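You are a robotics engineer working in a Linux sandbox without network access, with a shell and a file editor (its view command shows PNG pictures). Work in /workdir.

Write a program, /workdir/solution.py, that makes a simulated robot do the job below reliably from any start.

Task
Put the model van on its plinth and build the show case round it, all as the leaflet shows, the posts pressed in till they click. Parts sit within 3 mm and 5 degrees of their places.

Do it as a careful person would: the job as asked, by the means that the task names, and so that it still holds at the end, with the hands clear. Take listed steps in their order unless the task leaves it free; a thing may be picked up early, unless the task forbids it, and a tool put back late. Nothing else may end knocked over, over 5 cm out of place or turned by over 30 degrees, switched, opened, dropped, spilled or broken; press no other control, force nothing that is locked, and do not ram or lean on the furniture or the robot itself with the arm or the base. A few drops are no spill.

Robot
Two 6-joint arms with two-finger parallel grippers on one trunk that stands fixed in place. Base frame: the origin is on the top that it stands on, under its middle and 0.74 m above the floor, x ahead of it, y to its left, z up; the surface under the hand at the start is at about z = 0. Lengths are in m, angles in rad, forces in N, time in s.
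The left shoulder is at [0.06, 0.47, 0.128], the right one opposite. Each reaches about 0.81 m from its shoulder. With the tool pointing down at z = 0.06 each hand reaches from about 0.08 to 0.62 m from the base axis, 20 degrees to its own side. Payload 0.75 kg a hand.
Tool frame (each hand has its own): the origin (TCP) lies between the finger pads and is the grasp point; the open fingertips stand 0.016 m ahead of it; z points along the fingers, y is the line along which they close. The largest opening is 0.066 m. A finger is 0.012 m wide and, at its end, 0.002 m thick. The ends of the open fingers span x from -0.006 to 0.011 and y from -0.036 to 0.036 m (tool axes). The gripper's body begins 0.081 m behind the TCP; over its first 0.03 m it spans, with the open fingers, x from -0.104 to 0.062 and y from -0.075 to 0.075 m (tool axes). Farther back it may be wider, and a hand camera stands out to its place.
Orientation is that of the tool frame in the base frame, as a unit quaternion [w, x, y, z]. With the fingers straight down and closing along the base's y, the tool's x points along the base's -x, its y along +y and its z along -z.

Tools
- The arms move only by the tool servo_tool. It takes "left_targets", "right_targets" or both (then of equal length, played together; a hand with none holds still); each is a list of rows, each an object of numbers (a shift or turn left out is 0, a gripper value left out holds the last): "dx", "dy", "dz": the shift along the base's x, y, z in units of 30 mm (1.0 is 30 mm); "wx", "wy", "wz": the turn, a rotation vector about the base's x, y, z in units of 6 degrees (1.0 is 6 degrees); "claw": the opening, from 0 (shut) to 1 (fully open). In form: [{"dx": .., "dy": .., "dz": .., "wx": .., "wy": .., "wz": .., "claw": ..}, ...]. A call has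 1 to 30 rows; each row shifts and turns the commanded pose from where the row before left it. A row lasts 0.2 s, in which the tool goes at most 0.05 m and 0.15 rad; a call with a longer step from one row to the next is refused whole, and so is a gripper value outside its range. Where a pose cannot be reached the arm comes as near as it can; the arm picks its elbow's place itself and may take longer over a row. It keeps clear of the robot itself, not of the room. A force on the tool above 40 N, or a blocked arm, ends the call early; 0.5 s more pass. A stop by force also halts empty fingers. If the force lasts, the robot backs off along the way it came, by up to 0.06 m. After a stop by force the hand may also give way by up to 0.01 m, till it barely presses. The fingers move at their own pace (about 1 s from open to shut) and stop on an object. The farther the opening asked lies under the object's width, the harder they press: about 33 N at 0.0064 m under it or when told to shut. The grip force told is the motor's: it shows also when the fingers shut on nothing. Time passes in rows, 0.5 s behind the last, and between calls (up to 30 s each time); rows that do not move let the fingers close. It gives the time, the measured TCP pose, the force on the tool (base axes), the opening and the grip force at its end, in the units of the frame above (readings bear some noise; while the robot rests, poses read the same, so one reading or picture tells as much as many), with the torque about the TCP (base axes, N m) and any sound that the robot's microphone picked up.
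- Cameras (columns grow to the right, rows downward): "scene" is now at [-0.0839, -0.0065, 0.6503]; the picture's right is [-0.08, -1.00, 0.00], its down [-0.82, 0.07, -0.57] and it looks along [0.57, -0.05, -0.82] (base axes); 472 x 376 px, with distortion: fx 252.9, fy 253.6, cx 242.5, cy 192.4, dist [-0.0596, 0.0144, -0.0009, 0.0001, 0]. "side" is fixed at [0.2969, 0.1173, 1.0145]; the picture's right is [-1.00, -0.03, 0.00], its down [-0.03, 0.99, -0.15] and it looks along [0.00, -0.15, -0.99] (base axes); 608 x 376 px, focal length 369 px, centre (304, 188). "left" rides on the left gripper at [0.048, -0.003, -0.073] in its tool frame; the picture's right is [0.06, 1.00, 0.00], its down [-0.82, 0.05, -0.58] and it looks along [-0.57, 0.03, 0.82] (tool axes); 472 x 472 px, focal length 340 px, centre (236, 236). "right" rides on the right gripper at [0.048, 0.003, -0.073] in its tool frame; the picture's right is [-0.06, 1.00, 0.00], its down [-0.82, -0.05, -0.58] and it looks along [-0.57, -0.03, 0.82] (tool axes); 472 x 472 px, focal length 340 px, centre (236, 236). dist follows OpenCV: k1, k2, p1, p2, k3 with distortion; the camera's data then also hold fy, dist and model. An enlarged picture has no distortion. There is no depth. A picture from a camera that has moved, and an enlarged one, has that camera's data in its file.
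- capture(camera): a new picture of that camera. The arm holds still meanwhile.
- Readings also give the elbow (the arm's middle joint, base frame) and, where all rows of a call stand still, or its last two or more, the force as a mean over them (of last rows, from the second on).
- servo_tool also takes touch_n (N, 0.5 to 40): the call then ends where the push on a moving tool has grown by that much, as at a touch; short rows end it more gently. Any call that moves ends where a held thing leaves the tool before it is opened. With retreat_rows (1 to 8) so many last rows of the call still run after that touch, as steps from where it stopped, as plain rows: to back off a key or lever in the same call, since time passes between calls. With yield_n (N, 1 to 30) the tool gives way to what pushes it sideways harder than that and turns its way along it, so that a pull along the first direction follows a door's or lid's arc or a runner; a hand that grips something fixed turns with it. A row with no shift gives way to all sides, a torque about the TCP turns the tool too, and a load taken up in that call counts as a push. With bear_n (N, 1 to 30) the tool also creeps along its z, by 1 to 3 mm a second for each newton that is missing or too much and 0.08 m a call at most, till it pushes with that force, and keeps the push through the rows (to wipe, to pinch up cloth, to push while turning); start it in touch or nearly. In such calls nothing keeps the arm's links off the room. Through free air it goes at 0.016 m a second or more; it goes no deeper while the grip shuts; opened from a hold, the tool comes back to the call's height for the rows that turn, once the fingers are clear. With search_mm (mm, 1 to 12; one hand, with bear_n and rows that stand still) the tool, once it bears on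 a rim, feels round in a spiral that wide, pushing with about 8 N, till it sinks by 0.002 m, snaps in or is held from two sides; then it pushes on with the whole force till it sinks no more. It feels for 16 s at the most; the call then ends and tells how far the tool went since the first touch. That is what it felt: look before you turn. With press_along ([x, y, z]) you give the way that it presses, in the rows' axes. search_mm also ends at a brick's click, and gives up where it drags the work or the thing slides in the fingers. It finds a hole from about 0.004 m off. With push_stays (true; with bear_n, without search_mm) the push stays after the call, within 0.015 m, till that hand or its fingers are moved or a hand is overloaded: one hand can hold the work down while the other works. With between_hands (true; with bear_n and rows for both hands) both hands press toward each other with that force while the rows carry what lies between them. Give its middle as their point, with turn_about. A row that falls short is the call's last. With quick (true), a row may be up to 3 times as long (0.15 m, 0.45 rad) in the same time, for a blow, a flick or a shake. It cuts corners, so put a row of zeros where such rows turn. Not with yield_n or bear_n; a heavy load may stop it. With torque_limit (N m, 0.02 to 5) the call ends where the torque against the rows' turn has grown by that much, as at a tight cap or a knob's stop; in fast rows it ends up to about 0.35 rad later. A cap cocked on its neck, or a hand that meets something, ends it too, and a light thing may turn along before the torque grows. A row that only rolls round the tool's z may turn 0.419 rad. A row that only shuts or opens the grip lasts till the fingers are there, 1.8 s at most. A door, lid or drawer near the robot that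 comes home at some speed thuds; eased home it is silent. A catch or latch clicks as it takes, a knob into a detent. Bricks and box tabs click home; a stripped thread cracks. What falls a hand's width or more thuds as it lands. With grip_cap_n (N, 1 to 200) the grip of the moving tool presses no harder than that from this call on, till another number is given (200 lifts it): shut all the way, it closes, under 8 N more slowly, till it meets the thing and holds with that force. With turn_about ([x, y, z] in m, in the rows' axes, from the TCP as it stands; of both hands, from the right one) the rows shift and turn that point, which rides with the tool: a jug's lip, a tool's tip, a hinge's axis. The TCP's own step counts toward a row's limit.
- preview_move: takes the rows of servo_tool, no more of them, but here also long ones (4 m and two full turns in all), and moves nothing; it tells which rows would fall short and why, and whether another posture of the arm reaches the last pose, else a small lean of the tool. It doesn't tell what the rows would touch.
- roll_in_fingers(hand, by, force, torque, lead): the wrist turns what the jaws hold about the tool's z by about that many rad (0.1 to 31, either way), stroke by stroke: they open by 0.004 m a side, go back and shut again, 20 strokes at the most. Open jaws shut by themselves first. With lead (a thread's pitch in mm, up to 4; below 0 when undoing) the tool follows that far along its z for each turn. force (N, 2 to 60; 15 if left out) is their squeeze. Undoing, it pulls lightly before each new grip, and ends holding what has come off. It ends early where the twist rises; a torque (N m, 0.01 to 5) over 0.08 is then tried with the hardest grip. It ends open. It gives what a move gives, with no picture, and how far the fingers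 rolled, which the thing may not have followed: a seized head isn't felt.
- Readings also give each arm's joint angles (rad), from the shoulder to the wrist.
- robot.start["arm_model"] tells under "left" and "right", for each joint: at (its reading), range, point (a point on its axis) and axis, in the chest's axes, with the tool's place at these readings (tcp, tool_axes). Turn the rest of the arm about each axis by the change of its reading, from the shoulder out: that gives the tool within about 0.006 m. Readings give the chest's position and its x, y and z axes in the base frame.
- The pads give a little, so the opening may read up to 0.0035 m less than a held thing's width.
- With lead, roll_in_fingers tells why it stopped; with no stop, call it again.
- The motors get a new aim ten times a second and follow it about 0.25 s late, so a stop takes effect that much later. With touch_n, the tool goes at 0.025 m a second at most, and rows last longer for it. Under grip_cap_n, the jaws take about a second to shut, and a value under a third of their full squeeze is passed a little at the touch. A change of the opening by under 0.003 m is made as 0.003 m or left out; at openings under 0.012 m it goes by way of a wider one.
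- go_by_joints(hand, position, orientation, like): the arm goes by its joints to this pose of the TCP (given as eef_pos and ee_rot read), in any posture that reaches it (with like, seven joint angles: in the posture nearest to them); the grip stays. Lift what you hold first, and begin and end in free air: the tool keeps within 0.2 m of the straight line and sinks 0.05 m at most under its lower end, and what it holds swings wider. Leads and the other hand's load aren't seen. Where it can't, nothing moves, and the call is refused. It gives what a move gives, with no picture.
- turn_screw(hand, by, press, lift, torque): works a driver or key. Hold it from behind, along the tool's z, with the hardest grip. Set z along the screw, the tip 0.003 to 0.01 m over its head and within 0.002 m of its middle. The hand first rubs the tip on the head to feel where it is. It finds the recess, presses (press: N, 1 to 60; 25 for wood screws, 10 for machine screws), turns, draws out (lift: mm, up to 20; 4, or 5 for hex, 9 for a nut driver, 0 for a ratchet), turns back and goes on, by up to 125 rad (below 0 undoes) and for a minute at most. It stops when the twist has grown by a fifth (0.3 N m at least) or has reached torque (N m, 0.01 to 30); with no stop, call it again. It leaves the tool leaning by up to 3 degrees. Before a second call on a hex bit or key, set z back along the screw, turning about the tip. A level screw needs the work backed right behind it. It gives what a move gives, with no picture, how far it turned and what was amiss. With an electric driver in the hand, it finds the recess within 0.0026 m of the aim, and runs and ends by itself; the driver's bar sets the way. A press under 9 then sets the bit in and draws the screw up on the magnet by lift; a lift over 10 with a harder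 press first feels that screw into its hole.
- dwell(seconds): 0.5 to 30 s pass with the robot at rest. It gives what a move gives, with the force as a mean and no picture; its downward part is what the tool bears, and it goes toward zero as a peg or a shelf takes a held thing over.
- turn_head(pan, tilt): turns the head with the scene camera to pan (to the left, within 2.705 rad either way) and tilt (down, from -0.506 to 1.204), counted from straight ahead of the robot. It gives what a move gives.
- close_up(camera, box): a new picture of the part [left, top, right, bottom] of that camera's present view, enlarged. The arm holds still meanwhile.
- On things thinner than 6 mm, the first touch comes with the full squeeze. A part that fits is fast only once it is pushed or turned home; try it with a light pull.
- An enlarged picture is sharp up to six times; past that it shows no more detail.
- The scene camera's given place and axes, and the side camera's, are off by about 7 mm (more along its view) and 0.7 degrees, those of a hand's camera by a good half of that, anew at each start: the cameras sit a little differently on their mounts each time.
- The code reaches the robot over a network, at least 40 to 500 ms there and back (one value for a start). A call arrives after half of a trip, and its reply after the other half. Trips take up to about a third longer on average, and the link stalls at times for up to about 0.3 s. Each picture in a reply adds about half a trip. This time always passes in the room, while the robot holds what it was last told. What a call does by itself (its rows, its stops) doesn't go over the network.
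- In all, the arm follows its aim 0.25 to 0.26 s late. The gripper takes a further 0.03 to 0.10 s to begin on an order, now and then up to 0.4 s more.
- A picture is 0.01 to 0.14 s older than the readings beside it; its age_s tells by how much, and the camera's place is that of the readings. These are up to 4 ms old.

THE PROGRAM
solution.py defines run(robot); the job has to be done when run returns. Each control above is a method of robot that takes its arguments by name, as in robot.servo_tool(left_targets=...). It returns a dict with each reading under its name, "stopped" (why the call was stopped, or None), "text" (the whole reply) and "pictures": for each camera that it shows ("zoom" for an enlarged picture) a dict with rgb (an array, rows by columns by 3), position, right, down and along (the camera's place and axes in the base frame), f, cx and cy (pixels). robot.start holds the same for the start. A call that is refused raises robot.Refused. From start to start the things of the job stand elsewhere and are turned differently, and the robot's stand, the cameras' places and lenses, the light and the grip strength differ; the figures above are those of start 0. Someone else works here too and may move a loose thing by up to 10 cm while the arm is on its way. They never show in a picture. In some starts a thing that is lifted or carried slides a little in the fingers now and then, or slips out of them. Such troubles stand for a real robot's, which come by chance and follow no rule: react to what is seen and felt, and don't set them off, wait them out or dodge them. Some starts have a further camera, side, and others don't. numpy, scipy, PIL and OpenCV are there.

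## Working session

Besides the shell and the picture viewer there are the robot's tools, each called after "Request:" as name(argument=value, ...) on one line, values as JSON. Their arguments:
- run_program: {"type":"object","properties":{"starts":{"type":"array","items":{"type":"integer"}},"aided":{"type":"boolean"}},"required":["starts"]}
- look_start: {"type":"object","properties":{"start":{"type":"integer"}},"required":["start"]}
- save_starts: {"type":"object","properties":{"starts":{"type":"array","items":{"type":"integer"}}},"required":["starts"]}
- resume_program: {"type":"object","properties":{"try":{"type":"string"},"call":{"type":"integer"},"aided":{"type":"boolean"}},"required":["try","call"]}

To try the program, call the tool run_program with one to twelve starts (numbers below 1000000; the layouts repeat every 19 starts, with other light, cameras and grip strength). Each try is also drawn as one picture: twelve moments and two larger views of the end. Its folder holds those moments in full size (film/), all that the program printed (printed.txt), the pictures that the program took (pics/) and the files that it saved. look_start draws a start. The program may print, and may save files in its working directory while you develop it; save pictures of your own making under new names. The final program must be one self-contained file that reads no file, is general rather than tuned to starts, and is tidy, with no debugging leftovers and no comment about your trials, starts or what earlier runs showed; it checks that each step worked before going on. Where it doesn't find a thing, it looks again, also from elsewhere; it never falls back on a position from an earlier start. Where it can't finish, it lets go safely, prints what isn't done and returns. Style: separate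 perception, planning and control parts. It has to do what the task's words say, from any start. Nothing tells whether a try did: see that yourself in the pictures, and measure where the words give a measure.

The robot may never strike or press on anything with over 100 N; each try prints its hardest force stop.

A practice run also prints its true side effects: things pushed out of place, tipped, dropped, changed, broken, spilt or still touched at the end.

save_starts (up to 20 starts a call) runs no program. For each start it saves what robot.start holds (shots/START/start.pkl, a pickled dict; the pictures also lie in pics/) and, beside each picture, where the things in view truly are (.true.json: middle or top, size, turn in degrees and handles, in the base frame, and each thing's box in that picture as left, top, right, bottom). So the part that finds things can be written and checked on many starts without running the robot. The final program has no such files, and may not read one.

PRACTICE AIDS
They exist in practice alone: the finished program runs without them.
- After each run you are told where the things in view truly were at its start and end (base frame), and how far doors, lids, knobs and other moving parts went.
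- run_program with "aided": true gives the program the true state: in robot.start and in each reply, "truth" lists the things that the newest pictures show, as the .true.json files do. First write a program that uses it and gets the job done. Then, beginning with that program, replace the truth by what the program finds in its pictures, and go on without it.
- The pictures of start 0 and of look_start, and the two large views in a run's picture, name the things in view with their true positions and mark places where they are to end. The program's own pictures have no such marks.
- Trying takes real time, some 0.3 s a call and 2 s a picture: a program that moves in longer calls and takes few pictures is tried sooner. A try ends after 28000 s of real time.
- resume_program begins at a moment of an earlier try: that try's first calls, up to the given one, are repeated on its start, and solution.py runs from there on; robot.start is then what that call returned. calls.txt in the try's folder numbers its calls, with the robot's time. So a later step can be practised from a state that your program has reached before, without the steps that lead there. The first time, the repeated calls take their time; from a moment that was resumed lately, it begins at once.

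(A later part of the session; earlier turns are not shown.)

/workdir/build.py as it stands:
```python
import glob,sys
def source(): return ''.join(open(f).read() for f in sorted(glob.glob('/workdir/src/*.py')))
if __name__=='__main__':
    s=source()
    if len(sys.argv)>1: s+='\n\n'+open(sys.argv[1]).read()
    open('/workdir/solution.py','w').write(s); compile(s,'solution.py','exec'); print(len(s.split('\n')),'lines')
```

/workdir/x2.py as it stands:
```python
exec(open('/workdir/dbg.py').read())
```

```bash
cd /workdir && cat src/g_job.py dbg.py; cat sm.sh plm.sh
```

```text
ATTEMPTS = 12
BOARD_AHEAD = (0.34, 0, 0)      # roughly where the work lies, until the board is seen
CHECKPOINTS = ("front left post", "front pane", "lid")      # after these, what is built is looked over


def sits(part, place):
    """Whether a part is in its place; a post stands a little proud until it's pressed."""
    miss = gap(nearest_twin(part.kind, part.T, place.T), place.T)
    proud = 3.5 * MM if part.kind is POST else 2.2 * MM
    return norm(miss[:2]) < 2.5 * MM and abs(miss[2]) < proud and norm(miss[3:]) < 4 * DEG


class Builder:
    """Carries out the leaflet's steps, and checks each."""

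    def __init__(self, robot):
        self.link, self.bench = Link(robot), Bench()
        self.hands = [Hand(self.link, side) for side in ("left", "right")]
        self.arms = {hand: Arm(self.link, hand) for hand in self.hands}
        self.eyes, self.planner = Observer(self.link, self.bench, self.hands), Planner(self.bench, self.hands)
        self.transfer = None    # the one under way

    def other(self, hand):
        return self.hands[1 - self.hands.index(hand)]

    def survey(self):
        """Takes the hands out of the way and finds everything."""
        for hand, arm in self.arms.items():
            aside = shifted(self.planner.vantage(hand), BOARD_AHEAD)
            corners = [hand.kinematics.solve(T) for T in (hand.read_pose(), raised(hand.read_pose(), 30 * MM), aside)]
            arm.follow(joint_path(hand.kinematics, corners, 12 * MM))
        for pan, tilt in ((0, 0.9), (0.15, 1.0), (-0.15, 0.8)):
            self.link.call("turn_head", pan=pan, tilt=tilt)
            self.link.call("dwell", seconds=1.5)
            if self.eyes.find_board():
                break
        else:
            raise Trouble("the board wasn't found")
        self.eyes.find_leaflet()
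        for kind in (VAN, LID):
            self.eyes.find(kind)
        for hand in self.hands:
            self.eyes.find_fingers(hand)
            self.eyes.look([hand])

    def build(self):
        """Always takes the leaflet's first step that isn't done; after trouble it first looks at everything again."""
        attempts, troubled = collections.Counter(), False
        while place := self.bench.next_place():
            attempts[place] += 1
            if attempts[place] > ATTEMPTS:
                raise Trouble(f"the {place.name} couldn't be set")
            try:
                if troubled:
                    self.recover()
                else:
                    self.advance(place)
                troubled = False
            except Trouble as trouble:
                print(f"{place.name}: {trouble}; looking again")
                troubled = True

    def advance(self, place):
        if place.part is None:
            self.install(place)
        if place.part and not place.done():
            self.press(place)
        if place.done() and place.name in CHECKPOINTS:
            self.audit()

    def install(self, place):
        if not (self.transfer or self.claim(place)):
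            if not self.bench.loose(place.kind):
                self.search(place.kind)
            self.transfer = self.planner.step(self.bench.loose(place.kind), place)
            self.pick(self.transfer)
        if self.transfer:
            hand, part, goal, clicks = self.transfer.hand, self.transfer.part, self.transfer.goal, self.link.clicks
            self.put(hand, part, goal)
            self.release(hand, part, goal)
            if goal.parent and not self.claim(place):
                raise Trouble("it doesn't sit right")
            self.transfer, place.clicked = None, self.link.clicks > clicks

    def claim(self, place):
        """Counts a part that sits in the place as set."""
        for part in self.bench.loose(place.kind):
            if sits(part, place):
                part.attach(self.bench.plinth)
                part.installed, place.part = True, part
        return place.part is not None

    def audit(self):
        """Looks at all that has been set; what has left its place is to be set again."""
        for hand in self.hands:
            self.park(hand)
        lid = self.bench.places[-1]
        for place in [lid] if lid.part else self.bench.places:
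            part = place.part
            if part and not (place.kind is POST and place.clicked):
                if not any(self.eyes.look(hands, part, True, [nearest_twin(part.kind, place.T, part.T)])
                           and sits(part, place) for hands in (self.hands, self.hands[::-1])):
                    part.installed, place.part = False, None

    def search(self, kind):
        if not any(self.eyes.find(kind, name) for name in ("scene", "left", "right")):
            raise Trouble(f"no {kind.name} is in sight")

    def recover(self):
        """Clears the view and looks again at everything, unless the part is still safely in the hand."""
        transfer = self.transfer
        if transfer and transfer.hand.holds(transfer.part):
            return self.arms[transfer.hand].rise(LIFT)
        self.transfer = None
        if transfer:
            transfer.part.attach(None)
        for hand, arm in self.arms.items():
            if not self.parked(hand):
                arm.set_fingers(max(hand.read("opening"), transfer.part.kind.opening if transfer else 0))
                arm.rise(40 * MM)
                self.park(hand)
        if transfer and not self.eyes.look(self.hands, transfer.part, True, [transfer.start, transfer.goal.T]):
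            self.bench.parts.remove(transfer.part)
            self.eyes.find(transfer.part.kind)
        self.audit()

    def travel(self, hand, goal, opening=None, load=None):
        width = hand.read("opening") if opening is None else opening
        self.arms[hand].follow(self.planner.route(hand.update(), goal, width, load), opening)

    def parked(self, hand):
        return effort(hand.update().T, self.planner.vantage(hand)) < 45 * MM

    def park(self, hand):
        if not self.parked(hand):
            self.travel(hand, self.planner.vantage(hand), FULL_OPENING)

    def inspect(self, hand, part, guesses=()):
        """Looks at a part near the plinth with all cameras."""
        if part.parent is hand and not hand.holds(part):
            raise Trouble("it slipped out of the fingers")
        if not self.eyes.look([hand, self.other(hand)], part, True, guesses):
            raise Trouble("it is lost from sight")

    def pick(self, transfer):
        hand, part, take = transfer.hand, transfer.part, transfer.take
        arm, kind = self.arms[hand], part.kind

        def sight():
            if not (self.eyes.look([hand], part) or self.eyes.look([hand, self.other(hand)], part, True)):
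                raise Trouble("it isn't where it was")

        self.park(self.other(hand))
        self.travel(hand, raised(backed(part.T @ take), 15 * MM), kind.opening)
        sight()
        arm.reach(raised(part.T @ take, 36 * MM), sideways=2 * MM, upward=6 * MM)
        sight()
        if not arm.sink(part.T @ take, 1 * MM) and gap(hand.T, part.T @ take)[2] > 5 * MM:
            raise Trouble("the fingers met something")
        arm.set_fingers(0)
        part.attach(hand)
        part.grip = transfer.grip
        if not hand.holds(part):
            raise Trouble("it wasn't gripped")
        part.local = part.between_pads()
        arm.rise(LIFT)

    def put(self, hand, part, goal):
        """Lowers the part into its place stage by stage; where it catches, it's drawn out for another go."""
        arm, depth = self.arms[hand], part.kind.depth

        def seat():
            return goal.T @ inverse(part.local)

        def lowered(height, gain):
            arm.sink(seat(), height, gain)
            self.inspect(hand, part)
            miss = gap(part.T, goal.T)
            return height > depth or (norm(miss[:2]) < 3 * MM and norm(miss[3:]) < 3.5 * DEG
                                      and miss[2] < height + np.clip(depth / 3, 1.8 * MM, 6 * MM))

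        stages = [(depth + 5 * MM, 0.8)] + [(depth - 9 * MM, 0.8)] * (depth > 20 * MM)
        stages.append((3 * MM if part.kind is POST else 0.7 * MM, 0.6))
        self.travel(hand, raised(seat(), depth + HOVER), load=part)
        for _ in range(3):
            self.inspect(hand, part)
            arm.reach(raised(seat(), depth + HOVER), sideways=2 * MM, upward=6 * MM)
            if all(lowered(*stage) for stage in stages):
                return
            arm.rise(depth + HOVER + goal.T[2, 3] - part.corners()[:, 2].min())
        raise Trouble("it won't go in")

    def release(self, hand, part, goal):
        part.attach(None)
        self.arms[hand].set_fingers(part.kind.opening)
        self.arms[hand].rise(40 * MM)
        self.inspect(hand, part, [goal.T])

    def press(self, place):
        """Bears on the post's top with the shut fingertips, harder and harder, until it clicks."""
        post, clicks = place.part, self.link.clicks
        hand, T = self.planner.press(post)
        arm = self.arms[hand]
        self.park(self.other(hand))
        self.travel(hand, raised(T, 30 * MM), 0)
        for height in (8 * MM, -8 * MM):
            self.inspect(hand, post)
            arm.sink(T, height)
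        arm.bear(T, apply(inverse(T), apply(post.T, (0, 0, POST_HEIGHT * MM))), lambda: self.link.clicks > clicks)
        place.clicked = self.link.clicks > clicks
        arm.rise(25 * MM)
        self.inspect(hand, post)

    def withdraw(self):
        """Puts back what a hand still holds, and takes the hands clear."""
        transfer = self.transfer
        if transfer and transfer.hand.holds(transfer.part):
            with contextlib.suppress(Trouble):
                self.put(transfer.hand, transfer.part, Frame(transfer.start))
            self.arms[transfer.hand].set_fingers(transfer.part.kind.opening)
            self.arms[transfer.hand].rise(40 * MM)
        for hand in self.hands:
            self.park(hand)


def run(robot):
    builder = Builder(robot)
    try:
        builder.survey()
        builder.build()
    except Trouble as trouble:
        print(f"Giving up: {trouble}.")
        with contextlib.suppress(Trouble):
            builder.withdraw()
    left = [place.name for place in builder.bench.places if not place.done()]
    print(f"Not done: {', '.join(left)}." if left else "The show case is built.")
# development hooks (never part of the final file)
import time,pickle,os
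np.set_printoptions(suppress=True,precision=2,linewidth=220)
LOG=open('o.txt','w',buffering=1) if os.getcwd()!='/workdir' else None
import re
def log(*a): print(re.sub(r'\[ ','[',re.sub(' +',' ',' '.join(map(str,a)))).replace('. ',' ').replace('.]',']').replace('-0 ','0 ').replace(' ]',']'),file=LOG)
def mmdeg(g): return g/spread(MM,DEG)
def draw(e,sc=1):
    im=(255*(e.view.rgb[:,:,::-1].clip(0,255)/255)**0.7).astype(np.uint8); im=cv2.resize(im,None,fx=sc,fy=sc,interpolation=cv2.INTER_CUBIC)
    for p,m,q in zip(e.pixel,e.misses(),e.quality):
        c=(0,255,0) if abs(m)<0.6 else (0,255,255) if abs(m)<1.3 else (0,0,255)
        if q<0.1: c=(255,0,255)
        cv2.circle(im,tuple(np.round(((p+0.5)*sc-0.5)*16).astype(int)),8*sc,c,-1,shift=4)
    return im
def sheet(edges,sc=1):
    ims=[draw(e,sc) for e in edges]; return np.hstack([np.pad(i,((0,472*sc-i.shape[0]),(0,0),(0,0))) for i in ims])
FITS=[]
_refine=Fit.refine
def refine(self,*a,**k):
    r=_refine(self,*a,**k); FITS.append(self); del FITS[:-24]; return r
Fit.refine=refine
NLOOK=[0]
def snap(tag):
    NLOOK[0]+=1
    if FITS and FITS[-1].edges: cv2.imwrite(f'L{NLOOK[0]:03d}_{tag}.jpg',sheet(FITS[-1].edges),[cv2.IMWRITE_JPEG_QUALITY,92])
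    return NLOOK[0]
def ags(): return ' '.join(('%.2f/%d'%f.agreement()).lstrip('0') for f in FITS if f.edges)
NOTES=[]
def noted(name,tag):
    old=getattr(Observer,name)
    def new(self,*a,**k):
        FITS.clear(); r=old(self,*a,**k); A=[f.agreement() for f in FITS] or [(0,0)]; i=int(np.argmax([x[0] for x in A]))
        NOTES.append(tag(a)+('%.2f/%d'%A[i]).lstrip('0')+(f'({i+1}:{len(A)})' if len(A)>1 else '')+('' if r else '!')); return r
    setattr(Observer,name,new)
noted('follow',lambda a:a[1][0].name[0].upper() if a[1][0].name in('board','plinth') else '*'); noted('locate',lambda a:a[1].side[0])
def wrap(name):
    old=getattr(Observer,name)
    def new(self,*a,**k):
        FITS.clear(); t=time.process_time(); r=old(self,*a,**k)
        x=(self.bench.parts[-1].T if r else pose()) if name=='find' else self.bench.fixtures[-1].T if name=='find_leaflet' else a[0].camera.local if name=='find_fingers' else self.hands[0].calibration.base
        log(f'#{snap(name)}',name,getattr(a[0],'name','') if a else '',r,ags(),mmdeg(gap(x,pose())),'%.1fs'%(time.process_time()-t)); return r
    setattr(Observer,name,new)
for n in('find','find_leaflet','find_board','find_fingers'): wrap(n)
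PICS=[]; LOOKS=open('looks.pkl','wb') if LOG else None
_picture=Link.picture
def picture(self,*a): r=_picture(self,*a); PICS.append(r); return r
Link.picture=picture
_look=Observer.look
Link.settle=lambda self:None
def look(self,hands,part=None,*a,**k):
    FITS.clear(); NOTES.clear(); t=time.process_time(); self.link.call('dwell',seconds=0.6); H=[h.update().T for h in hands]; P=part.local if part else None
    st=pickle.dumps(state(self)); pics=PICS[:]=[]
    r=_look(self,hands,part,*a,**k)
    if LOG: pickle.dump(dict(id=NLOOK[0]+1,state=st,hands=[h.side for h in hands],part=part and self.bench.parts.index(part),a=a,k=k,pics=PICS[:],start=NLOOK[0]<0),LOOKS); LOOKS.flush()
    s=f"#{snap((part.name if part else 'hand').replace(' ',''))} look t={self.link.reading['t']:.0f} {r} [{' '.join(NOTES)}] "+' '.join(h.side[0]+str(mmdeg(gap(h.T,T)).round(1)) for h,T in zip(hands[:1],H))+(f" bd{mmdeg(gap(self.bench.board.T,pose()))[[0,1,5]].round(1)} pl{mmdeg(gap(self.bench.plinth.local,pose()))[[0,1,5]].round(1)}" if k.get('scene') or a[:1]==(True,) else '')
    if part: s+=f" part{mmdeg(gap(part.local,P)).round(1)}"+(f" off{mmdeg(gap(WATCH[0].T,WATCH[1].T)).round(1)}" if WATCH else '')
    log(s); return r
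Observer.look=look
_call=Link.call
def call(self,name,**a):
    r=_call(self,name,**a)
    extra=[l for l in r['text'].split('\n') if l and not l.startswith(('t:','left_','right_','chest','head','left joints','right joints','stops so far','stopped in'))] if name not in('close_up','capture') else []
    if extra or r['stopped']: log('   !!',name,'t=%.0f'%r['t'],r['stopped'],[e[:200] for e in extra])
    return r
Link.call=call
class Recorder:
    def __init__(s,robot):
        s.robot=robot; s.start=robot.start; s.Refused=robot.Refused; s.f=open('rec.pkl','wb'); pickle.dump(robot.start,s.f)
    def __getattr__(s,name):
        def f(**a):
            r=getattr(s.robot,name)(**a); NCALL[0]+=1; pickle.dump((name,a,r),s.f); s.f.flush(); return r
        return f
def recorded(robot): return robot if getattr(type(robot),'replaying',False) else Recorder(robot)

LINK=[None]; NCALL=[0]; TRACE=[True]
_send=Arm.send
def send(self,steps,opening=None,**o):
    before=self.hand.update().T; r=_send(self,steps,opening,**o); tot=np.sum(steps,0); h=self.hand
    if TRACE[0]: log(f"  c{NCALL[0]} {h.side[0]} n{len(steps)} cmd{mmdeg(tot).round(1)} did{mmdeg(gap(h.T,before)).round(1)} F{np.array(h.read('wrist_force')).round(0)} op{h.read('opening')*1e3:.1f}",o or '',(f"off{mmdeg(gap(WATCH[0].T,WATCH[1].T)).round(1)}" if WATCH else ''))
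    return r
Arm.send=send
WATCH=[]
def state(e):
    B=e.bench
    return dict(n=NCALL[0],scene=e.cameras['scene'].T,tools=dict(e.link.tools),reading={k:v for k,v in e.link.reading.items() if k!='pictures'},
        hands=[(h.camera.local,{k:v for k,v in vars(h.calibration).items() if k!='kinematics'}) for h in e.hands],
        leaflet=[f.T for f in B.fixtures[2:]],plinth=B.plinth.T,board=B.board.T,places=[p.part and B.parts.index(p.part) for p in B.places],extra=[{k:v for k,v in vars(p).items() if isinstance(v,bool)} for p in B.places],
        parts=[(p.kind.name,p.local,p.installed,p.parent and getattr(p.parent,'side',None) or p.parent and p.parent.name,p.grip) for p in B.parts])
def restore(b,st):
    b.eyes.cameras['scene'].local=st['scene']
    for h,(c,v) in zip(b.hands,st['hands']): h.camera.local=c; vars(h.calibration).update(v); h.update()
    b.bench.fixtures[2:]=[Body('leaflet',LEAFLET,T) for T in st['leaflet']]; b.bench.parts=[]; b.bench.board.T=st.get('board',pose()); b.bench.plinth.T=st['plinth']
    for name,T,inst,par,*grip in st['parts']:
        p=Part({k.name:k for _,k,_ in LEAFLET_ORDER}[name],T); p.installed=inst; p.grip=grip[0] if grip else inverse(T); p.parent={'plinth':b.bench.plinth,'board':b.bench.board,**{h.side:h for h in b.hands}}.get(par or ('board' if 'board' not in st and name not in('van','lid') else None)); b.bench.parts.append(p)
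    for p,k,e in zip(b.bench.places,st['places'],st['extra']): p.part=None if k is None else b.bench.parts[k]; vars(p).update(e)
def save(b,tag): pickle.dump(state(b.eyes),open(f'state_{NCALL[0]}.pkl','wb')); log('== saved',tag,'at call',NCALL[0])
def load(robot,run_dir,n):
    st=pickle.load(open(f'/workdir/runs/{run_dir}/state_{n}.pkl','rb')); NCALL[0]=n
    robot.start=pickle.load(open(f'/workdir/runs/{run_dir}/rec.pkl','rb')); b=Builder(robot)
    if isinstance(robot,Recorder): robot.f.seek(0); robot.f.truncate(); pickle.dump(robot.start,robot.f)
    b.link.call('dwell',seconds=0.5); restore(b,st); return b
def hook(name,before=None,after=None):
    old=getattr(Builder,name)
    def new(self,*a,**k):
        if before: before(self,*a,**k)
        try: r=old(self,*a,**k)
        except Trouble as e: log('TROUBLE in',name,e); raise
        if after: after(self,r,*a,**k)
        return r
    setattr(Builder,name,new)
def _pick(b,tr): WATCH.clear(); log('PICK',tr.part.name,tr.hand.side,'cost %.1f'%tr.cost,'from',(tr.part.T[:3,3]*1e3).round(),'toolz',(tr.goal.T@tr.grip)[:3,2])
def _put(b,h,part,goal,*a,**k): WATCH[:]=[part,goal]
def _press(b,place): WATCH[:]=[place.part,Frame(nearest_twin(POST,place.T,place.part.T))]; log('PRESS',place.name)
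def _end(b,r,place):
    if WATCH: log('END',place.name,place.done(),'t=%.0f'%b.link.reading['t'],mmdeg(gap(WATCH[0].T,WATCH[1].T)).round(1)); WATCH.clear(); save(b,'done')
hook('survey',after=lambda b,r:save(b,'survey')); hook('pick',_pick); hook('put',_put); hook('install',after=_end); hook('press',_press,_end); hook('audit',lambda b:(WATCH.clear(),log('AUDIT')),lambda b,r:save(b,'audit')); hook('recover',lambda b:(WATCH.clear(),log('RECOVER')))
_run=run
def run(robot): _run(recorded(robot))
#!/bin/bash
# sm.sh DIR : short summary of a try
grep -E '^(PICK|END|PRESS|TROUBLE in (pick|put|press|audit|recover|hand)|RECO|AUDIT| !!|#[0-9]+ find )' runs/$1/o.txt | sed -E 's/; the commanded pose is now the measured one//; s/ toolz.*//; s/servo_tool //' | cut -c1-${2:-130}
#!/bin/bash
# plm.sh DIR : where the plinth moved
python - "$1" <<'PY'
import re,sys,numpy as np
last=np.zeros(3); tag=''
for l in open(f'/workdir/runs/{sys.argv[1]}/o.txt'):
    if l.startswith(('PICK','PRESS','END','AUDIT')): tag=l[:28].strip()
    m=re.search(r'^(#\d+).* pl\[([^\]]*)\]',l)
    if m:
        p=np.array(m.group(2).split(),float)
        if np.abs((p-last)*(1,1,1.6)).max()>0.35: print(m.group(1),tag,(p-last).round(1),l[l.rfind(' off'):].strip() if ' off' in l else '')
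        last=p
PY
```

```bash
cd /workdir && cat ideal.py rnd.py lk.py x4.py ed.py; nproc
```

```text
"""ideal.py : the planner and the job's logic on a robot that moves perfectly and sees the truth."""
import sys,os,pickle,build,numpy as np,json,glob,time
G={'__name__':'s'}; exec(build.source(),G); globals().update({k:v for k,v in G.items() if k[0]!='_'}); np.set_printoptions(suppress=True,precision=2,linewidth=200)
class Robot:
    Refused=KeyError
    def __init__(s,k): s.start=pickle.load(open(f'/workdir/shots/{k}/start.pkl','rb')); s.r=dict(s.start,text='',stopped=None)
    def dwell(s,seconds): return dict(s.r)
    def servo_tool(s,**a):
        for side in('left','right'):
            for row in a.get(side+'_targets',()):
                w,x,y,z=s.r[side+'_ee_rot']; T=nudged(pose(s.r[side+'_eef_pos'],Rotation.from_quat([x,y,z,w]).as_matrix()),np.array([row[k] for k in('dx','dy','dz','wx','wy','wz')])*ROW_UNITS)
                s.r[side+'_eef_pos']=T[:3,3]; s.r[side+'_ee_rot']=np.roll(Rotation.from_matrix(T[:3,:3]).as_quat(),1)
                if 'claw' in row: s.r[side+'_opening']=row['claw']*0.066
        return dict(s.r)
ROUTES=[]
_route=Planner.route
def route(self,hand,goal,opening,load=None,*a,**k):
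    path=_route(self,hand,goal,opening,load,*a,**k)
    obs=np.concatenate([self.obstacles(load)]+[b.bulk() for o in self.hands if o is not hand for b in o.bodies()]); rooms=[]
    for q in path:
        T=hand.calibration.hand(q); bulk=hand_bulk(T,opening)
        rooms.append(clearance(bulk if load is None else np.concatenate([bulk,load.bulk(T@load.local)]),obs))
    ROUTES.append((min(rooms),rooms[0],rooms[-1],hand.side,load and load.name,max(hand.calibration.hand(q)[2,3] for q in path),max(map(posture_cost,path)))); return path
Planner.route=route
Observer.look=lambda self,hands,*a,**k:[h.update() for h in self.hands] and True
Hand.holds=lambda self,part:part.parent is self
def bear(self,*a): self.link.clicks+=1
Arm.bear=bear
def sink(self,goal,height,gain=0): self.shift(self.correction(raised(goal,max(height,0)))); return True
Arm.sink=sink
def truth(k):
    t={}
    for f in glob.glob(f'/workdir/shots/{k}/pics/*.true.json'):
        j=json.load(open(f))
        for o in (j if isinstance(j,list) else j.get('things') or j.get('truth')): t[o['name']]=o
    return t
def make(k,van=None,lid=None,y=None,leaf=0.2):
    b=Builder(Robot(k))
    for h in b.hands: h.calibration.base=pose((-0.338,-y,0)); h.update()
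    b.bench.fixtures.append(Body('leaflet',LEAFLET,pose((leaf,0,0))))
    b.bench.parts+= [Part(VAN,van),Part(LID,lid)]
    for h in b.hands: b.arms[h].shift(b.arms[h].correction(b.planner.vantage(h)))
    return b
def report(b,tag,t0):
    bad=[r for r in ROUTES if r[0]<min(r[1],r[2],0.012)-0.004]
    print(tag,'left:',[p.name for p in b.bench.places if not p.done()],'routes',len(ROUTES),'%.0fs'%(time.time()-t0),*['%s %s %.0f(%.0f,%.0f)'%(r[3],r[4],r[0]*1e3,r[1]*1e3,r[2]*1e3) for r in bad],flush=True); ROUTES.clear()
if __name__=='__main__':
    for tag,van,lid,y in (('7',spot(122,0,8,3*DEG),spot(-75,324,8,27*DEG),-0.07),('16',pose((0.1553,0.018,0.0055),about_y(11*DEG)),spot(-32,272,8,10*DEG),-0.02)):
        b=make(0,van,lid,y); t0=time.time()
        try: b.build()
        except Trouble as e: print(e)
        report(b,tag,t0)
from ideal import *
import contextlib,io
rng=np.random.default_rng(int(sys.argv[1]))
for n in range(int(sys.argv[2])):
    y=rng.choice([-0.07,-0.02,-0.02,0.03]); leaf=rng.uniform(0.183,0.203)
    while True:
        v=(rng.uniform(95,165),rng.uniform(-110,60),8,rng.choice([rng.uniform(-12,12),rng.uniform(-180,180)])*DEG); l=(rng.uniform(-115,-20),rng.uniform(190,330),8,rng.uniform(0,np.pi))
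        if rng.random()<0.4:
            a=rng.uniform(0,6.28); d=rng.uniform(30,100)*np.array([np.cos(a),np.sin(a),0,0]); 
            if rng.random()<0.5: v=v+d
            else: l=l+d
        b=make(0,spot(*v),spot(*l),y,leaf); van,lid=b.bench.parts[-2:]; ok=True
        for p in(van,lid):
            o=b.planner.obstacles(p); o=o[o[...,2].max(1)>0.009]; ok&=clearance(p.bulk(),o)>0.008
        if ok: break
    t0=time.time(); out=io.StringIO()
    with contextlib.redirect_stdout(out):
        try: b.build()
        except Trouble as e: print(e)
    if out.getvalue() or any(r[0]<min(r[1],r[2],0.012)-0.004 for r in ROUTES): report(b,f'{n} y{y} leaf{leaf:.3f} van{np.round(v[:2])} {v[3]/DEG:.0f} lid{np.round(l[:2])} {l[3]/DEG:.0f} '+out.getvalue()[:30].replace('\n',' '),t0)
    ROUTES.clear()
"""lk.py DIR ids... : runs recorded looks again with the present sources (overlays in rp/)."""
import sys,os,pickle,build
d=os.path.abspath(sys.argv[1]); ids=eval('['+sys.argv[2]+']') if len(sys.argv)>2 else None
os.makedirs('/workdir/lk',exist_ok=True); os.system('rm -f /workdir/lk/*'); os.chdir('/workdir/lk')
G={'__name__':'s'}; exec(build.source()+open('/workdir/dbg.py').read(),G)
start=pickle.load(open((sys.argv[3] if len(sys.argv)>3 else d)+'/rec.pkl','rb')) if len(sys.argv)<=3 else pickle.load(open('/workdir/'+sys.argv[3]+'/rec.pkl','rb'))
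class R:
    Refused=Exception
    def dwell(s,seconds): return b.link.reading
    def close_up(s,camera,box): return {'pictures':{'zoom':s.pics[0] if len(s.pics)==1 else s.pics.pop(0)},'text':''}
R.start=start; f=open(d+'/looks.pkl','rb'); r=R(); b=G['Builder'](r)
while True:
    try: L=pickle.load(f)
    except EOFError: break
    if ids and L['id'] not in ids: continue
    st=pickle.loads(L['state']); b.link.reading=st['reading']; b.link.tools=st['tools']; G['restore'](b,st); r.pics=list(L['pics']); G['NLOOK'][0]=L['id']-1
    H={h.side:h for h in b.hands}
    b.eyes.look([H[s] for s in L['hands']],None if L['part'] is None else b.bench.parts[L['part']],*L['a'],**L['k'])
print(open('o.txt').read())
from scanp import *
rows=[]
for run,k,sl in (('023_start106',17,None),('023_start105',17,0),('023_start105',17,15)):
  for L,b,p,views in load('/workdir/runs/'+run,lambda L,st:L['id']==k):
    if sl is not None: p.local=G['inverse'](p.grip)@G['pose']((0,0,-sl*1e-3))
    fit=b.eyes.fit(views,[p],[G['part_belief'](p,1)]).refine((3,2)); print(fit.agreement(),[np.round(e.agreement(),1) for e in fit.edges])
    ims=[]
    for e in fit.edges:
        im=G['draw'](e,2); c=np.clip(e.view.project(p.middle())*2-(200,260),0,e.view.size*2-(400,520)).astype(int); ims.append(im[c[1]:c[1]+520,c[0]:c[0]+400])
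    rows.append(np.hstack(ims))
cv2.imwrite('/workdir/pics/a.png',np.vstack(rows))
def sub(f,a,b):
    f='/workdir/'+f; s=open(f).read(); assert s.count(a)==1,(f,s.count(a),a); open(f,'w').write(s.replace(a,b))
def between(f,a,b,new):
    f='/workdir/'+f; s=open(f).read(); assert s.count(a)==1,(f,s.count(a),a); i=s.index(a); j=s.index(b,i+1) if b else len(s); open(f,'w').write(s[:i]+new+s[j:])
A,B,C,D,E,F,J=('src/'+n+'.py' for n in 'a_geom b_model c_track d_see e_plan f_arm g_job'.split())
2
```

```bash
cd /workdir && cp -r src src_v23 && timeout 500 python ideal.py && python build.py x2.py
```

```text
7 left: [] routes 30 5s
16 left: [] routes 32 5s
1794 lines
```

Request:
run_program(starts=[105,16])

```text
start 105: the program ran to its end; ended at 1369 s after 1061 calls; force stops 0; side effects: none; picture: runs/024_start105/film.png
truly, at the start (base frame, m): model van middle [0.442, -0.074, 0.032], turned -82.0 degrees; long pane middle [0.368, -0.256, 0.04], turned -90.0 degrees; short pane middle [0.28, -0.198, 0.04], turned -90.0 degrees; long pane middle [0.453, -0.256, 0.04], turned -90.0 degrees; short pane middle [0.28, -0.32, 0.04], turned -90.0 degrees; case lid middle [0.229, 0.248, 0.023], turned 45.0 degrees; corner post middle [0.428, 0.291, 0.045], turned -90.0 degrees; corner post middle [0.428, 0.241, 0.045], turned -90.0 degrees; corner post middle [0.428, 0.191, 0.045], turned -90.0 degrees; corner post middle [0.428, 0.141, 0.045], turned -90.0 degrees; model plinth middle [0.338, -0.02, 0.018], turned -90.0 degrees; case board middle [0.358, -0.02, 0.011], turned -90.0 degrees; case leaflet middle [0.631, -0.054, 0.133], turned -90.0 degrees; orange t-shirt middle [0.531, -0.502, 0.044], its own corners (two of the hem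, then the upper outer ends) [[0.523, -0.408, 0.003], [0.549, -0.512, 0.002], [0.402, -0.421, 0.012], [0.59, -0.433, 0.001]], the middle of its top edge [0.499, -0.612, 0.005], 12% lying open; polishing cloth middle [0.315, 0.507, 0.019], its own corners [[0.46, 0.467, 0.001], [0.338, 0.456, 0.001], [0.221, 0.608, 0.018], [0.314, 0.469, 0.042]], 23% lying open
truly, at the end (base frame, m): model van middle [0.338, -0.019, 0.049], turned -90.0 degrees; long pane middle [0.383, -0.019, 0.059], turned -90.0 degrees; short pane middle [0.338, -0.099, 0.059], turned -180.0 degrees; long pane middle [0.292, -0.02, 0.059], turned -90.0 degrees; short pane middle [0.337, 0.061, 0.059], turned -180.0 degrees; case lid middle [0.337, -0.02, 0.099], turned 90.0 degrees; corner post middle [0.383, -0.1, 0.054], turned -90.0 degrees; corner post middle [0.382, 0.06, 0.054], turned -90.0 degrees; corner post middle [0.292, 0.06, 0.054], turned -90.0 degrees; corner post middle [0.293, -0.1, 0.054], turned -90.0 degrees; polishing cloth middle [0.315, 0.507, 0.019], its own corners [[0.46, 0.467, 0.001], [0.338, 0.456, 0.001], [0.221, 0.608, 0.018], [0.314, 0.469, 0.042]], 23% lying open; orange t-shirt middle [0.531, -0.502, 0.044], its own corners (two of the hem, then the upper outer ends) [[0.523, -0.408, 0.003], [0.549, -0.512, 0.002], [0.402, -0.421, 0.012], [0.59, -0.433, 0.001]], the middle of its top edge [0.499, -0.612, 0.005], 12% lying open; model plinth middle [0.337, -0.02, 0.018], turned -90.0 degrees
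The show case is built.

start 16: the program ran to its end; ended at 1104 s after 981 calls; force stops 0; side effects: none; picture: runs/024_start16/film.png
truly, at the start (base frame, m): model van middle [0.498, -0.003, 0.028], turned -92.0 degrees; long pane middle [0.368, -0.256, 0.04], turned -90.0 degrees; short pane middle [0.28, -0.198, 0.04], turned -90.0 degrees; long pane middle [0.453, -0.256, 0.04], turned -90.0 degrees; short pane middle [0.28, -0.32, 0.04], turned -90.0 degrees; case lid middle [0.306, 0.252, 0.023], turned 100.0 degrees; corner post middle [0.428, 0.291, 0.045], turned -90.0 degrees; corner post middle [0.428, 0.241, 0.045], turned -90.0 degrees; corner post middle [0.428, 0.191, 0.045], turned -90.0 degrees; corner post middle [0.428, 0.141, 0.045], turned -90.0 degrees; model plinth middle [0.338, -0.02, 0.018], turned -90.0 degrees; case board middle [0.358, -0.02, 0.011], turned -90.0 degrees; case leaflet middle [0.634, -0.011, 0.133], turned -90.0 degrees; orange t-shirt middle [0.531, -0.501, 0.044], its own corners (two of the hem, then the upper outer ends) [[0.523, -0.408, 0.003], [0.549, -0.512, 0.002], [0.402, -0.421, 0.012], [0.59, -0.433, 0.001]], the middle of its top edge [0.499, -0.612, 0.005], 12% lying open; polishing cloth middle [0.315, 0.507, 0.019], its own corners [[0.46, 0.467, 0.001], [0.338, 0.456, 0.001], [0.221, 0.608, 0.018], [0.314, 0.47, 0.042]], 23% lying open
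truly, at the end (base frame, m): model van middle [0.337, -0.02, 0.049], turned -90.0 degrees; long pane middle [0.383, -0.019, 0.059], turned -90.0 degrees; short pane middle [0.338, -0.099, 0.059], turned -180.0 degrees; long pane middle [0.293, -0.02, 0.059], turned -90.0 degrees; short pane middle [0.338, 0.06, 0.059], turned -180.0 degrees; case lid middle [0.339, -0.02, 0.099], turned 90.0 degrees; corner post middle [0.383, -0.1, 0.054], turned -90.0 degrees; corner post middle [0.383, 0.06, 0.054], turned -90.0 degrees; corner post middle [0.293, 0.06, 0.054], turned -90.0 degrees; corner post middle [0.293, -0.1, 0.054], turned -89.0 degrees; polishing cloth middle [0.315, 0.507, 0.019], its own corners [[0.46, 0.467, 0.001], [0.338, 0.456, 0.001], [0.221, 0.608, 0.018], [0.314, 0.47, 0.042]], 23% lying open; orange t-shirt middle [0.531, -0.501, 0.044], its own corners (two of the hem, then the upper outer ends) [[0.523, -0.408, 0.003], [0.549, -0.512, 0.002], [0.402, -0.421, 0.012], [0.59, -0.433, 0.001]], the middle of its top edge [0.499, -0.612, 0.005], 12% lying open; model plinth middle [0.338, -0.02, 0.018], turned -90.0 degrees
The show case is built.
```

```bash
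cd /workdir && grep -v '^ c' runs/024_start105/o.txt | cut -c1-210 | head -60; ./sm.sh 024_start16 | head -30
```

```text
#1 find_board True .99/142 .98/1708 [-335.92 19.65 1.8 0.01 -0.24 0.33] 0.8s
#2 find_leaflet None .74/165 [197.82 -33.99 -0.67 -0.03 -1.01 -0.28] 0.1s
#3 find van True .78/181 .78/181 [104.21 -53.28 8.36 -0.3 -0.23 8.33] 0.9s
#4 find lid True .92/428 .92/428 [-109.82 267.47 9.97 0.09 0.02 134.78] 0.8s
#5 find_fingers None .85/87 .85/87 .85/87 .85/87 .85/87 .82/88 .85/87 .85/87 .85/87 [46.48 -2.87 -77.17 -28.15 -26.27 83.87] 0.4s
#6 look t=22 False [l.99/322] l[1.6 3.6 6.3 -3.1 0.4 -1]
#7 find_fingers None 1.00/93 1.00/93 1.00/93 1.00/93 1.00/93 1.00/93 1.00/93 1.00/93 1.00/93 [50.3 4.1 -69.8 -26.88 -28.68 90.2] 0.4s
#8 look t=25 False [r.96/416] r[-1.9 -1 -2.9 1.6 -2.9 1.9]
== saved survey at call 19
PICK van right cost 0.3 from [104 -53 8] toolz [0 0.21 -0.98]
#9 look t=32 True [r.91/154 *.97/186] r[2.2 -4 -6.1 -0.6 0.7 0.4] part[-0.3 -0.1 0.1 -1 0.2 0.3]
#10 look t=37 True [r.93/155 *.97/183] r[-0.1 -0.3 0.1 0 0 0] part[-0.2 0.2 -0.1 0 0 0]
#11 look t=60 True [B1.00/411 P.98/130 r.99/151 l.92/519 *.83/561(9:11)] r[0 0.4 -0.1 0 0 0] bd[0 -0.1 0] pl[-0.2 0.1 0] part[-0.4 -0.1 -0.3 0.1 -1.3 0] off[3.5 3.7 36.9 1.6 -1.7 -0.2]
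#12 look t=78 True [B1.00/390 P.98/143 r.99/181 l.96/368 *.84/628(7:11)] r[0.2 0.3 0.2 0 0.1 0] bd[0 -0.1 0] pl[-0.1 0.2 0] part[0.3 0.1 0.1 -0.2 -0.2 0] off[0.5 -0.2 5.7 0.3 0.3 -0.3]
#13 look t=94 True [B1.00/388 P.98/137 r1.00/168 l.95/321 *.84/556(11:11)] r[0 -0.1 -0.1 0 0 0] bd[-0.1 -0.1 0] pl[-0.1 0.2 0] part[-0.2 -0.1 -0.2 0.2 0 0] off[0.5 1 0.4 0.3 -0.4 -0.1]
#14 look t=116 True [B1.00/414 P.98/151 r1.00/338 l.96/407 *.82/579(1:4)] r[0.4 0.4 0.4 0 0 0.1] bd[0 -0.1 0] pl[-0.1 0.2 0] part[-0.2 0 -0.3 -0.1 0.5 0] off[0.3 1.1 0.1 0.2 0.1 -0.1]
END van True t=116 [0.3 1.1 0.1 0.2 0.1 -0.1]
== saved done at call 85
PICK post left cost 2.3 from [90 311 9] toolz [0 -0.62 -0.79]
#15 look t=136 True [l.91/200 *1.00/19] l[5.5 -3.2 4.2 -1.3 0.7 -0.3] part[-0.1 0 0 0 0.1 0.1]
#16 look t=141 True [l.97/309 *1.00/32] l[-0.8 0.6 -0.2 0.1 0 0.1] part[0.1 0 0.4 0 0 -0.1]
#17 look t=166 True [B1.00/412 P.89/399(1:3) l.95/361 r.84/245 *.74/89(4:11)] l[2.6 -0.2 -2.1 0.5 0.3 -0.1] bd[-0.5 0 0] pl[-0.1 0.1 0.1] part[-0.3 2.4 0.5 -0.7 0.6 -0.1] off[4.8 1.3 32.8 0.1 -0.6 -0.8]
#18 look t=178 True [B1.00/392 P.88/361(1:3) l.97/268 r.87/325 *.81/85(1:11)] l[-0.1 0.3 0.2 0 0 0] bd[-0.5 0 0] pl[-0.1 0.1 0.1] part[-0.5 0.2 0.5 0 -0.2 -0.4] off[-0.9 0.6 12.6 0.2 0.1 0.3]
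#19 look t=193 True [B1.00/387 P.85/339(1:3) l.94/215 r.88/215 *.77/79(1:11)] l[-0.2 0.2 -0.1 0 -0.1 0] bd[-0.6 0 0] pl[-0.2 0.1 0] part[-0.1 -0.1 -0.1 0.1 0 0] off[0.7 0.1 1.8 0 -0.1 0]
#20 look t=212 True [B1.00/418 P.89/385(1:3) l.98/475 r.89/250 *.95/113] l[0.2 -0.3 0.1 -0.3 0 -0.1] bd[-0.6 0 0] pl[-0.2 0.1 0] part[-0.1 -0.3 -0.5 0.4 -0.1 -0.1] off[0.6 -0.1 1.3 0.4 -0.2 -0.1]
END back right post False t=212 [0.6 -0.1 1.3 0.4 -0.2 -0.1]
== saved done at call 153
PRESS back right post
#21 look t=230 True [B1.00/484 P.88/385(2:3) r.90/277 l.96/721 *1.00/117] r[0 -0.5 0.7 0.1 -0.5 -0.2] bd[-0.6 0 0.1] pl[-0.1 0.1 0] part[-0.2 0 0.3 -0.3 0.1 0] off[0.4 -0.2 1.6 0.1 0 -0.1]
#22 look t=242 True [B1.00/472 P.89/385(2:3) r.91/218 l.96/740 *1.00/112] r[-0.1 0.5 0.1 -0.1 0.1 -0.1] bd[-0.6 0 0] pl[-0.1 0.1 0.1] part[0 -0.1 0 -0.1 -0.1 0] off[0.5 -0.3 1.6 -0.1 -0.1 -0.1]
 !! servo_tool t=260 None ['heard: snap']
#23 look t=271 True [B1.00/481 P.88/385(1:3) r.92/274 l.96/743 *1.00/123] r[0.1 -0.1 -0.2 0.1 -0.1 0.1] bd[-0.6 0 0.1] pl[-0.1 0.1 0] part[-0.3 0.1 -1.1 -0.3 0.1 -0.2] off[0.1 -0.2 0.5 -0.3 0 -0.3]
END back right post True t=271 [0.1 -0.2 0.5 -0.3 0 -0.3]
== saved done at call 201
PICK post left cost 1.2 from [89 161 9] toolz [0 -0.37 -0.93]
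#24 look t=285 True [l.90/190 *1.00/66] l[-0.5 0.5 -0.2 0 0.1 0.1] part[0 0 0.3 -0.1 0 0]
#25 look t=289 True [l.72/139 *.94/86] l[0 -0.4 -0.3 0 0 0] part[0 0.1 0.4 -0.1 0 0]
#26 look t=314 True [B1.00/308 P.88/241(3:3) l.87/256 r.89/317 *.88/193(4:11)] l[-0.3 1.2 -0.7 -0.1 0.1 -0.2] bd[-0.6 0 0.1] pl[-0.2 0.1 0] part[-0.5 2.4 1 0.3 1.7 -0.6] off[7.4 -1.3 41.4 0.9 -1 0.6]
#27 look t=337 True [B1.00/309 P.81/163(3:3) l.80/213 r.90/366 *.90/153(1:6)] l[-0.1 0.2 0.1 0 0.1 0] bd[-0.6 0.1 0.1] pl[-0.1 0.2 0] part[0.1 0.2 -0.1 -0.2 0 0.4] off[-0.2 0 14.4 0.1 -0.3 -0.2]
#28 look t=350 True [B.99/306 P.87/128(3:3) l.74/206 r.94/362 *.88/135(1:6)] l[-0.2 -0.4 -0.5 0 0.1 0] bd[-0.7 0.1 0.1] pl[-0.1 0.1 0] part[0.5 0.1 -0.9 0 0.6 0.2] off[0.4 -1.1 1.2 0.4 0 -0.1]
#29 look t=367 True [B1.00/310 P.88/216(3:3) l.98/322 r.95/378 *.99/150] l[0.4 0.2 0.3 0 -0.1 0] bd[-0.7 0 0.1] pl[-0.1 0.1 0] part[-0.2 1 0 -0.3 0 -0.1] off[0.3 -0.1 1.2 0.2 0 -0.2]
END front right post False t=367 [0.3 -0.1 1.2 0.2 0 -0.2]
== saved done at call 276
PRESS front right post
#30 look t=383 True [B1.00/413 P.87/313(1:3) r.94/168 l.90/630 *1.00/72] r[-0.2 0.3 0.6 0.2 -0.2 0] bd[-0.6 0 0.1] pl[0 0.1 0.1] part[-0.3 0.1 0.3 -0.2 0 0] off[0.3 -0.1 1.6 0 0.1 -0.1]
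#31 look t=396 True [B1.00/396 P.85/298(2:3) r.86/99 l.89/614 *.95/70] r[0.1 -0.2 0.1 -0.1 0 0] bd[-0.6 0 0.1] pl[0 0.2 0.1] part[0 0 0 0 0 0] off[0.3 -0.1 1.6 0 0.1 0]
 !! servo_tool t=413 None ['heard: snap']
#32 look t=423 True [B1.00/411 P.86/297(3:3) r.93/140 l.90/641 *1.00/77] r[0.2 0 0.3 0.1 0 0] bd[-0.5 0 0.1] pl[0 0.2 0.1] part[-0.1 0 -1.1 -0.1 0 0.3] off[0.1 0 0.4 -0.1 0.1 0.3]
END front right post True t=423 [0.1 0 0.4 -0.1 0.1 0.3]
== saved done at call 322
PICK post left cost 0.1 from [89 261 9] toolz [0 0 -1]
#33 look t=438 True [l.99/300 *.88/44(2:2)] l[0.1 -1.6 1.6 0 -0.2 -0.3] part[0 -0.2 0.1 -0.4 0 0.1]
#34 look t=442 True [l.99/298 *.94/61(2:2)] l[-0.2 -0.1 -0.4 0 0 0.1] part[-0.1 -0.2 0.3 -0.1 0 -0.1]
#35 look t=466 True [B1.00/458 P.89/410(1:3) l.99/228 r.93/432 *.94/85(4:6)] l[0.8 0.2 0.2 0 0.1 0.1] bd[-0.6 0.1 0.1] pl[0 0 0.1] part[-0.6 2.1 -0.5 0.7 -1.5 0.6] off[4.8 2.3 26.9 0 -2.1 0]
#36 look t=481 True [B1.00/443 P.89/409(1:3) l.98/214 r.95/467 *.83/102(1:11)] l[0 -0.2 -0.1 0 0 -0.1] bd[-0.6 0.1 0.1] pl[0 0 0.1] part[0.1 0.2 0.2 -0.3 0.2 -0.8] off[-0.3 1.5 13.7 0.7 0.4 0.7]
#37 look t=492 True [B1.00/440 P.89/405(2:3) l.97/204 r.90/518 *.80/92(4:11)] l[-0.1 0.4 0.1 0 0 0] bd[-0.7 0.1 0.1] pl[-0.1 0 0] part[-0.3 0.3 0.2 -0.2 -0.1 -0.3] off[0.6 0.3 2.1 0.5 -0.1 0.4]
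#38 look t=509 True [B1.00/460 P.90/405(1:3) l.96/237 r.91/550 *.91/117(1:2)] l[0 -0.5 -0.2 -0.1 -0.1 0] bd[-0.6 0.1 0.1] pl[-0.1 0.1 0] part[-0.4 0.2 -0.7 -0.5 0.1 -0.5] off[0.2 0.4 1.5 0.1 -0.1 -0.1]
END back left post False t=509 [0.2 0.4 1.5 0.1 -0.1 -0.1]
== saved done at call 386
PRESS back left post
#3 find van True .72/175 .72/200 [155.5 17.99 5 0.24 11.07 -2.02] 0.9s
#4 find lid True .99/370 1.00/364 [-32.49 271.58 9.59 -0.08 -0.01 10.09] 0.8s
PICK van right cost 2.6 from [155 18 5]
END van True t=104 [-0.7 -0.6 0.2 0.1 -0.2 0.1]
PICK post left cost 2.5 from [90 311 9]
END back right post False t=194 [0 -0.2 1.4 0.2 -0.1 -0.2]
PRESS back right post
 !! t=236 None ['heard: snap']
END back right post True t=247 [-0.1 -0.3 0.5 -0.3 0 -0.1]
PICK post left cost 0.9 from [90 161 9]
END front right post False t=323 [0.1 -0.2 1.4 0.1 0 0]
PRESS front right post
 !! t=361 None ['heard: snap']
END front right post True t=370 [-0.1 -0.1 0.5 -0.1 0.1 0.4]
PICK post left cost 0.1 from [90 261 9]
END back left post False t=444 [0.2 0.2 1.5 0.1 -0.1 0]
PRESS back left post
 !! t=479 None ['heard: snap']
END back left post True t=487 [0.2 0.3 0.3 0.2 -0.1 0.1]
PICK post left cost 0.1 from [90 211 9]
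END front left post False t=554 [-0.2 0.3 1.5 0 -0.1 0]
PRESS front left post
 !! t=588 None ['heard: snap']
END front left post True t=597 [0 0.1 0.5 0.2 0 -0.1]
AUDIT
PICK long pane right cost 0.7 from [30 -236 9]
END back pane True t=688 [0.7 0 0.4 -0.1 -0.3 -0.1]
PICK short pane right cost 3.3 from [-58 -300 9]
END left pane True t=792 [0.3 -0.4 0.4 -0.2 0 0.3]
PICK short pane right cost 0.7 from [-58 -178 9]
```

View /workdir/runs/024_start105/L017_post.jpg

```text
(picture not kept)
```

```bash
cd /workdir && grep -H 'find_fingers' runs/02[234]*/o.txt | sed -E 's/o.txt:#[0-9]+ find_fingers None//' | awk '{printf "%s ", $1; m=0; for(i=2;i<=10;i++){split($i,a,"/"); if(a[1]+0>m)m=a[1]+0}; printf "%.2f ",m; for(i=11;i<=NF;i++)printf "%s ",$i; print ""}' | cut -c6-; python -c "
import cv2
a=cv2.imread('runs/024_start105/L005_find_fingers.jpg');b=cv2.imread('runs/024_start105/L007_find_fingers.jpg')
import numpy as np
cv2.imwrite('pics/a.png',cv2.resize(np.vstack([a[200:],b[200:]]),None,fx=2,fy=2))"
```

```text
022_start10/ 0.98 [40.11 -0.64 -69.44 -28.1 -26.4 83.78] 0.4s 
022_start10/ 1.00 [47.35 2.72 -76.15 -26.81 -28.69 89.94] 0.3s 
022_start11/ 1.00 [40.46 -3.76 -67.83 -28.1 -26.62 83.28] 0.4s 
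022_start11/ 1.00 [42.74 5.38 -70.43 -26.9 -28.58 90.16] 0.4s 
022_start12/ 1.00 [42.43 -2.65 -69.17 -27.88 -26.54 83.78] 0.4s 
022_start12/ 1.00 [49.34 6.86 -76.54 -26.83 -28.66 90.28] 0.4s 
022_start13/ 1.00 [49.35 -4.15 -72.41 -27.94 -26.23 83.51] 0.4s 
022_start13/ 0.99 [46.3 1.47 -70.37 -26.74 -28.6 90.18] 0.4s 
022_start14/ 1.00 [44.75 -4.35 -76.12 -27.86 -26.34 83.65] 0.3s 
022_start14/ 1.00 [52.84 1.99 -77.49 -26.86 -28.49 90.38] 0.3s 
022_start15/ 1.00 [37.66 -3.09 -70.04 -28.02 -26.45 83.39] 0.4s 
022_start15/ 1.00 [47.72 6.44 -71.06 -27.21 -28.5 90.32] 0.4s 
022_start16/ 1.00 [52.01 -3.59 -71.09 -27.91 -26.4 83.49] 0.3s 
022_start16/ 1.00 [49.69 4.5 -77.39 -26.71 -28.64 90.03] 0.3s 
022_start17/ 1.00 [48.49 -1.13 -76.57 -27.89 -26.38 83.52] 0.4s 
022_start17/ 1.00 [41.41 5.06 -73.32 -26.96 -28.6 90.14] 0.4s 
022_start18/ 0.93 [41.61 -0.44 -71.09 -28.1 -26.28 83.83] 0.4s 
022_start18/ 1.00 [49.97 4.66 -79.91 -26.77 -28.47 90.17] 0.4s 
022_start2/ 1.00 [53.98 -1.47 -72.2 -28.04 -26.29 83.75] 0.3s 
022_start2/ 1.00 [50.18 2.36 -70.79 -26.73 -28.45 90.3] 0.4s 
022_start7/ 0.99 [49.71 -3.45 -73.27 -28.39 -26.37 84.11] 0.3s 
022_start7/ 1.00 [45.4 6.19 -76.47 -26.9 -28.62 90.03] 0.4s 
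022_start9/ 1.00 [46.85 -1.58 -71.32 -27.94 -26.34 83.68] 0.3s 
022_start9/ 1.00 [49.31 8.24 -73.93 -26.87 -28.47 90.2] 0.3s 
023_start10/ 0.98 [40.11 -0.62 -69.43 -28.11 -26.41 83.79] 0.5s 
023_start10/ 1.00 [47.35 2.71 -76.15 -26.81 -28.68 89.94] 0.5s 
023_start100/ 0.99 [42.83 -1.48 -74.18 -28.32 -26.33 83.91] 0.5s 
023_start100/ 1.00 [50.27 -0.83 -76.03 -26.76 -28.71 90.05] 0.4s 
023_start101/ 0.98 [49.77 -1.05 -80.85 -28.23 -26.64 83.54] 0.5s 
023_start101/ 0.99 [47.45 0.02 -77.79 -26.98 -28.75 90.14] 0.5s 
023_start102/ 1.00 [47.01 -2.31 -73.91 -28.3 -26.27 84.02] 0.4s 
023_start102/ 1.00 [49.16 0.15 -66.43 -26.92 -28.27 90.13] 0.5s 
023_start103/ 1.00 [43.32 -2.95 -70.79 -27.84 -26.37 83.75] 0.5s 
023_start103/ 1.00 [49 3.24 -75.84 -26.95 -28.47 90.54] 0.4s 
023_start104/ 1.00 [49.46 -1.08 -78.12 -27.94 -26.37 83.5] 0.3s 
023_start104/ 1.00 [50.28 -1.14 -73.12 -26.73 -28.64 90.21] 0.3s 
023_start105/ 0.87 [46.48 -2.89 -77.23 -28.15 -26.28 83.84] 0.3s 
023_start105/ 1.00 [50.3 4.1 -69.8 -26.88 -28.68 90.2] 0.3s 
023_start106/ 0.99 [45.01 -5.07 -72.32 -28.09 -26.5 84.08] 0.5s 
023_start106/ 1.00 [48.3 1.16 -71.57 -26.78 -28.53 90.31] 0.4s 
023_start107/ 1.00 [46.98 -0.05 -70.6 -28.09 -26.37 83.56] 0.4s 
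023_start107/ 1.00 [53.62 6.38 -77.06 -26.88 -28.06 90.6] 0.4s 
023_start108/ 1.00 [46.72 -0.61 -78.34 -28.17 -26.44 83.86] 0.3s 
023_start108/ 1.00 [44.63 4.31 -69.4 -26.95 -28.5 90.38] 0.4s 
023_start16/ 1.00 [52.01 -3.59 -71.09 -27.91 -26.4 83.49] 0.4s 
023_start16/ 1.00 [49.69 4.49 -77.4 -26.71 -28.64 90.02] 0.5s 
023_start7/ 0.99 [49.71 -3.45 -73.27 -28.39 -26.37 84.11] 0.4s 
023_start7/ 1.00 [45.4 6.19 -76.47 -26.9 -28.62 90.03] 0.5s 
024_start105/ 0.85 [46.48 -2.87 -77.17 -28.15 -26.27 83.87] 0.4s 
024_start105/ 1.00 [50.3 4.1 -69.8 -26.88 -28.68 90.2] 0.4s 
024_start16/ 1.00 [52.01 -3.58 -71.09 -27.91 -26.4 83.49] 0.4s 
024_start16/ 1.00 [49.69 4.5 -77.39 -26.7 -28.64 90.02] 0.4s 
```

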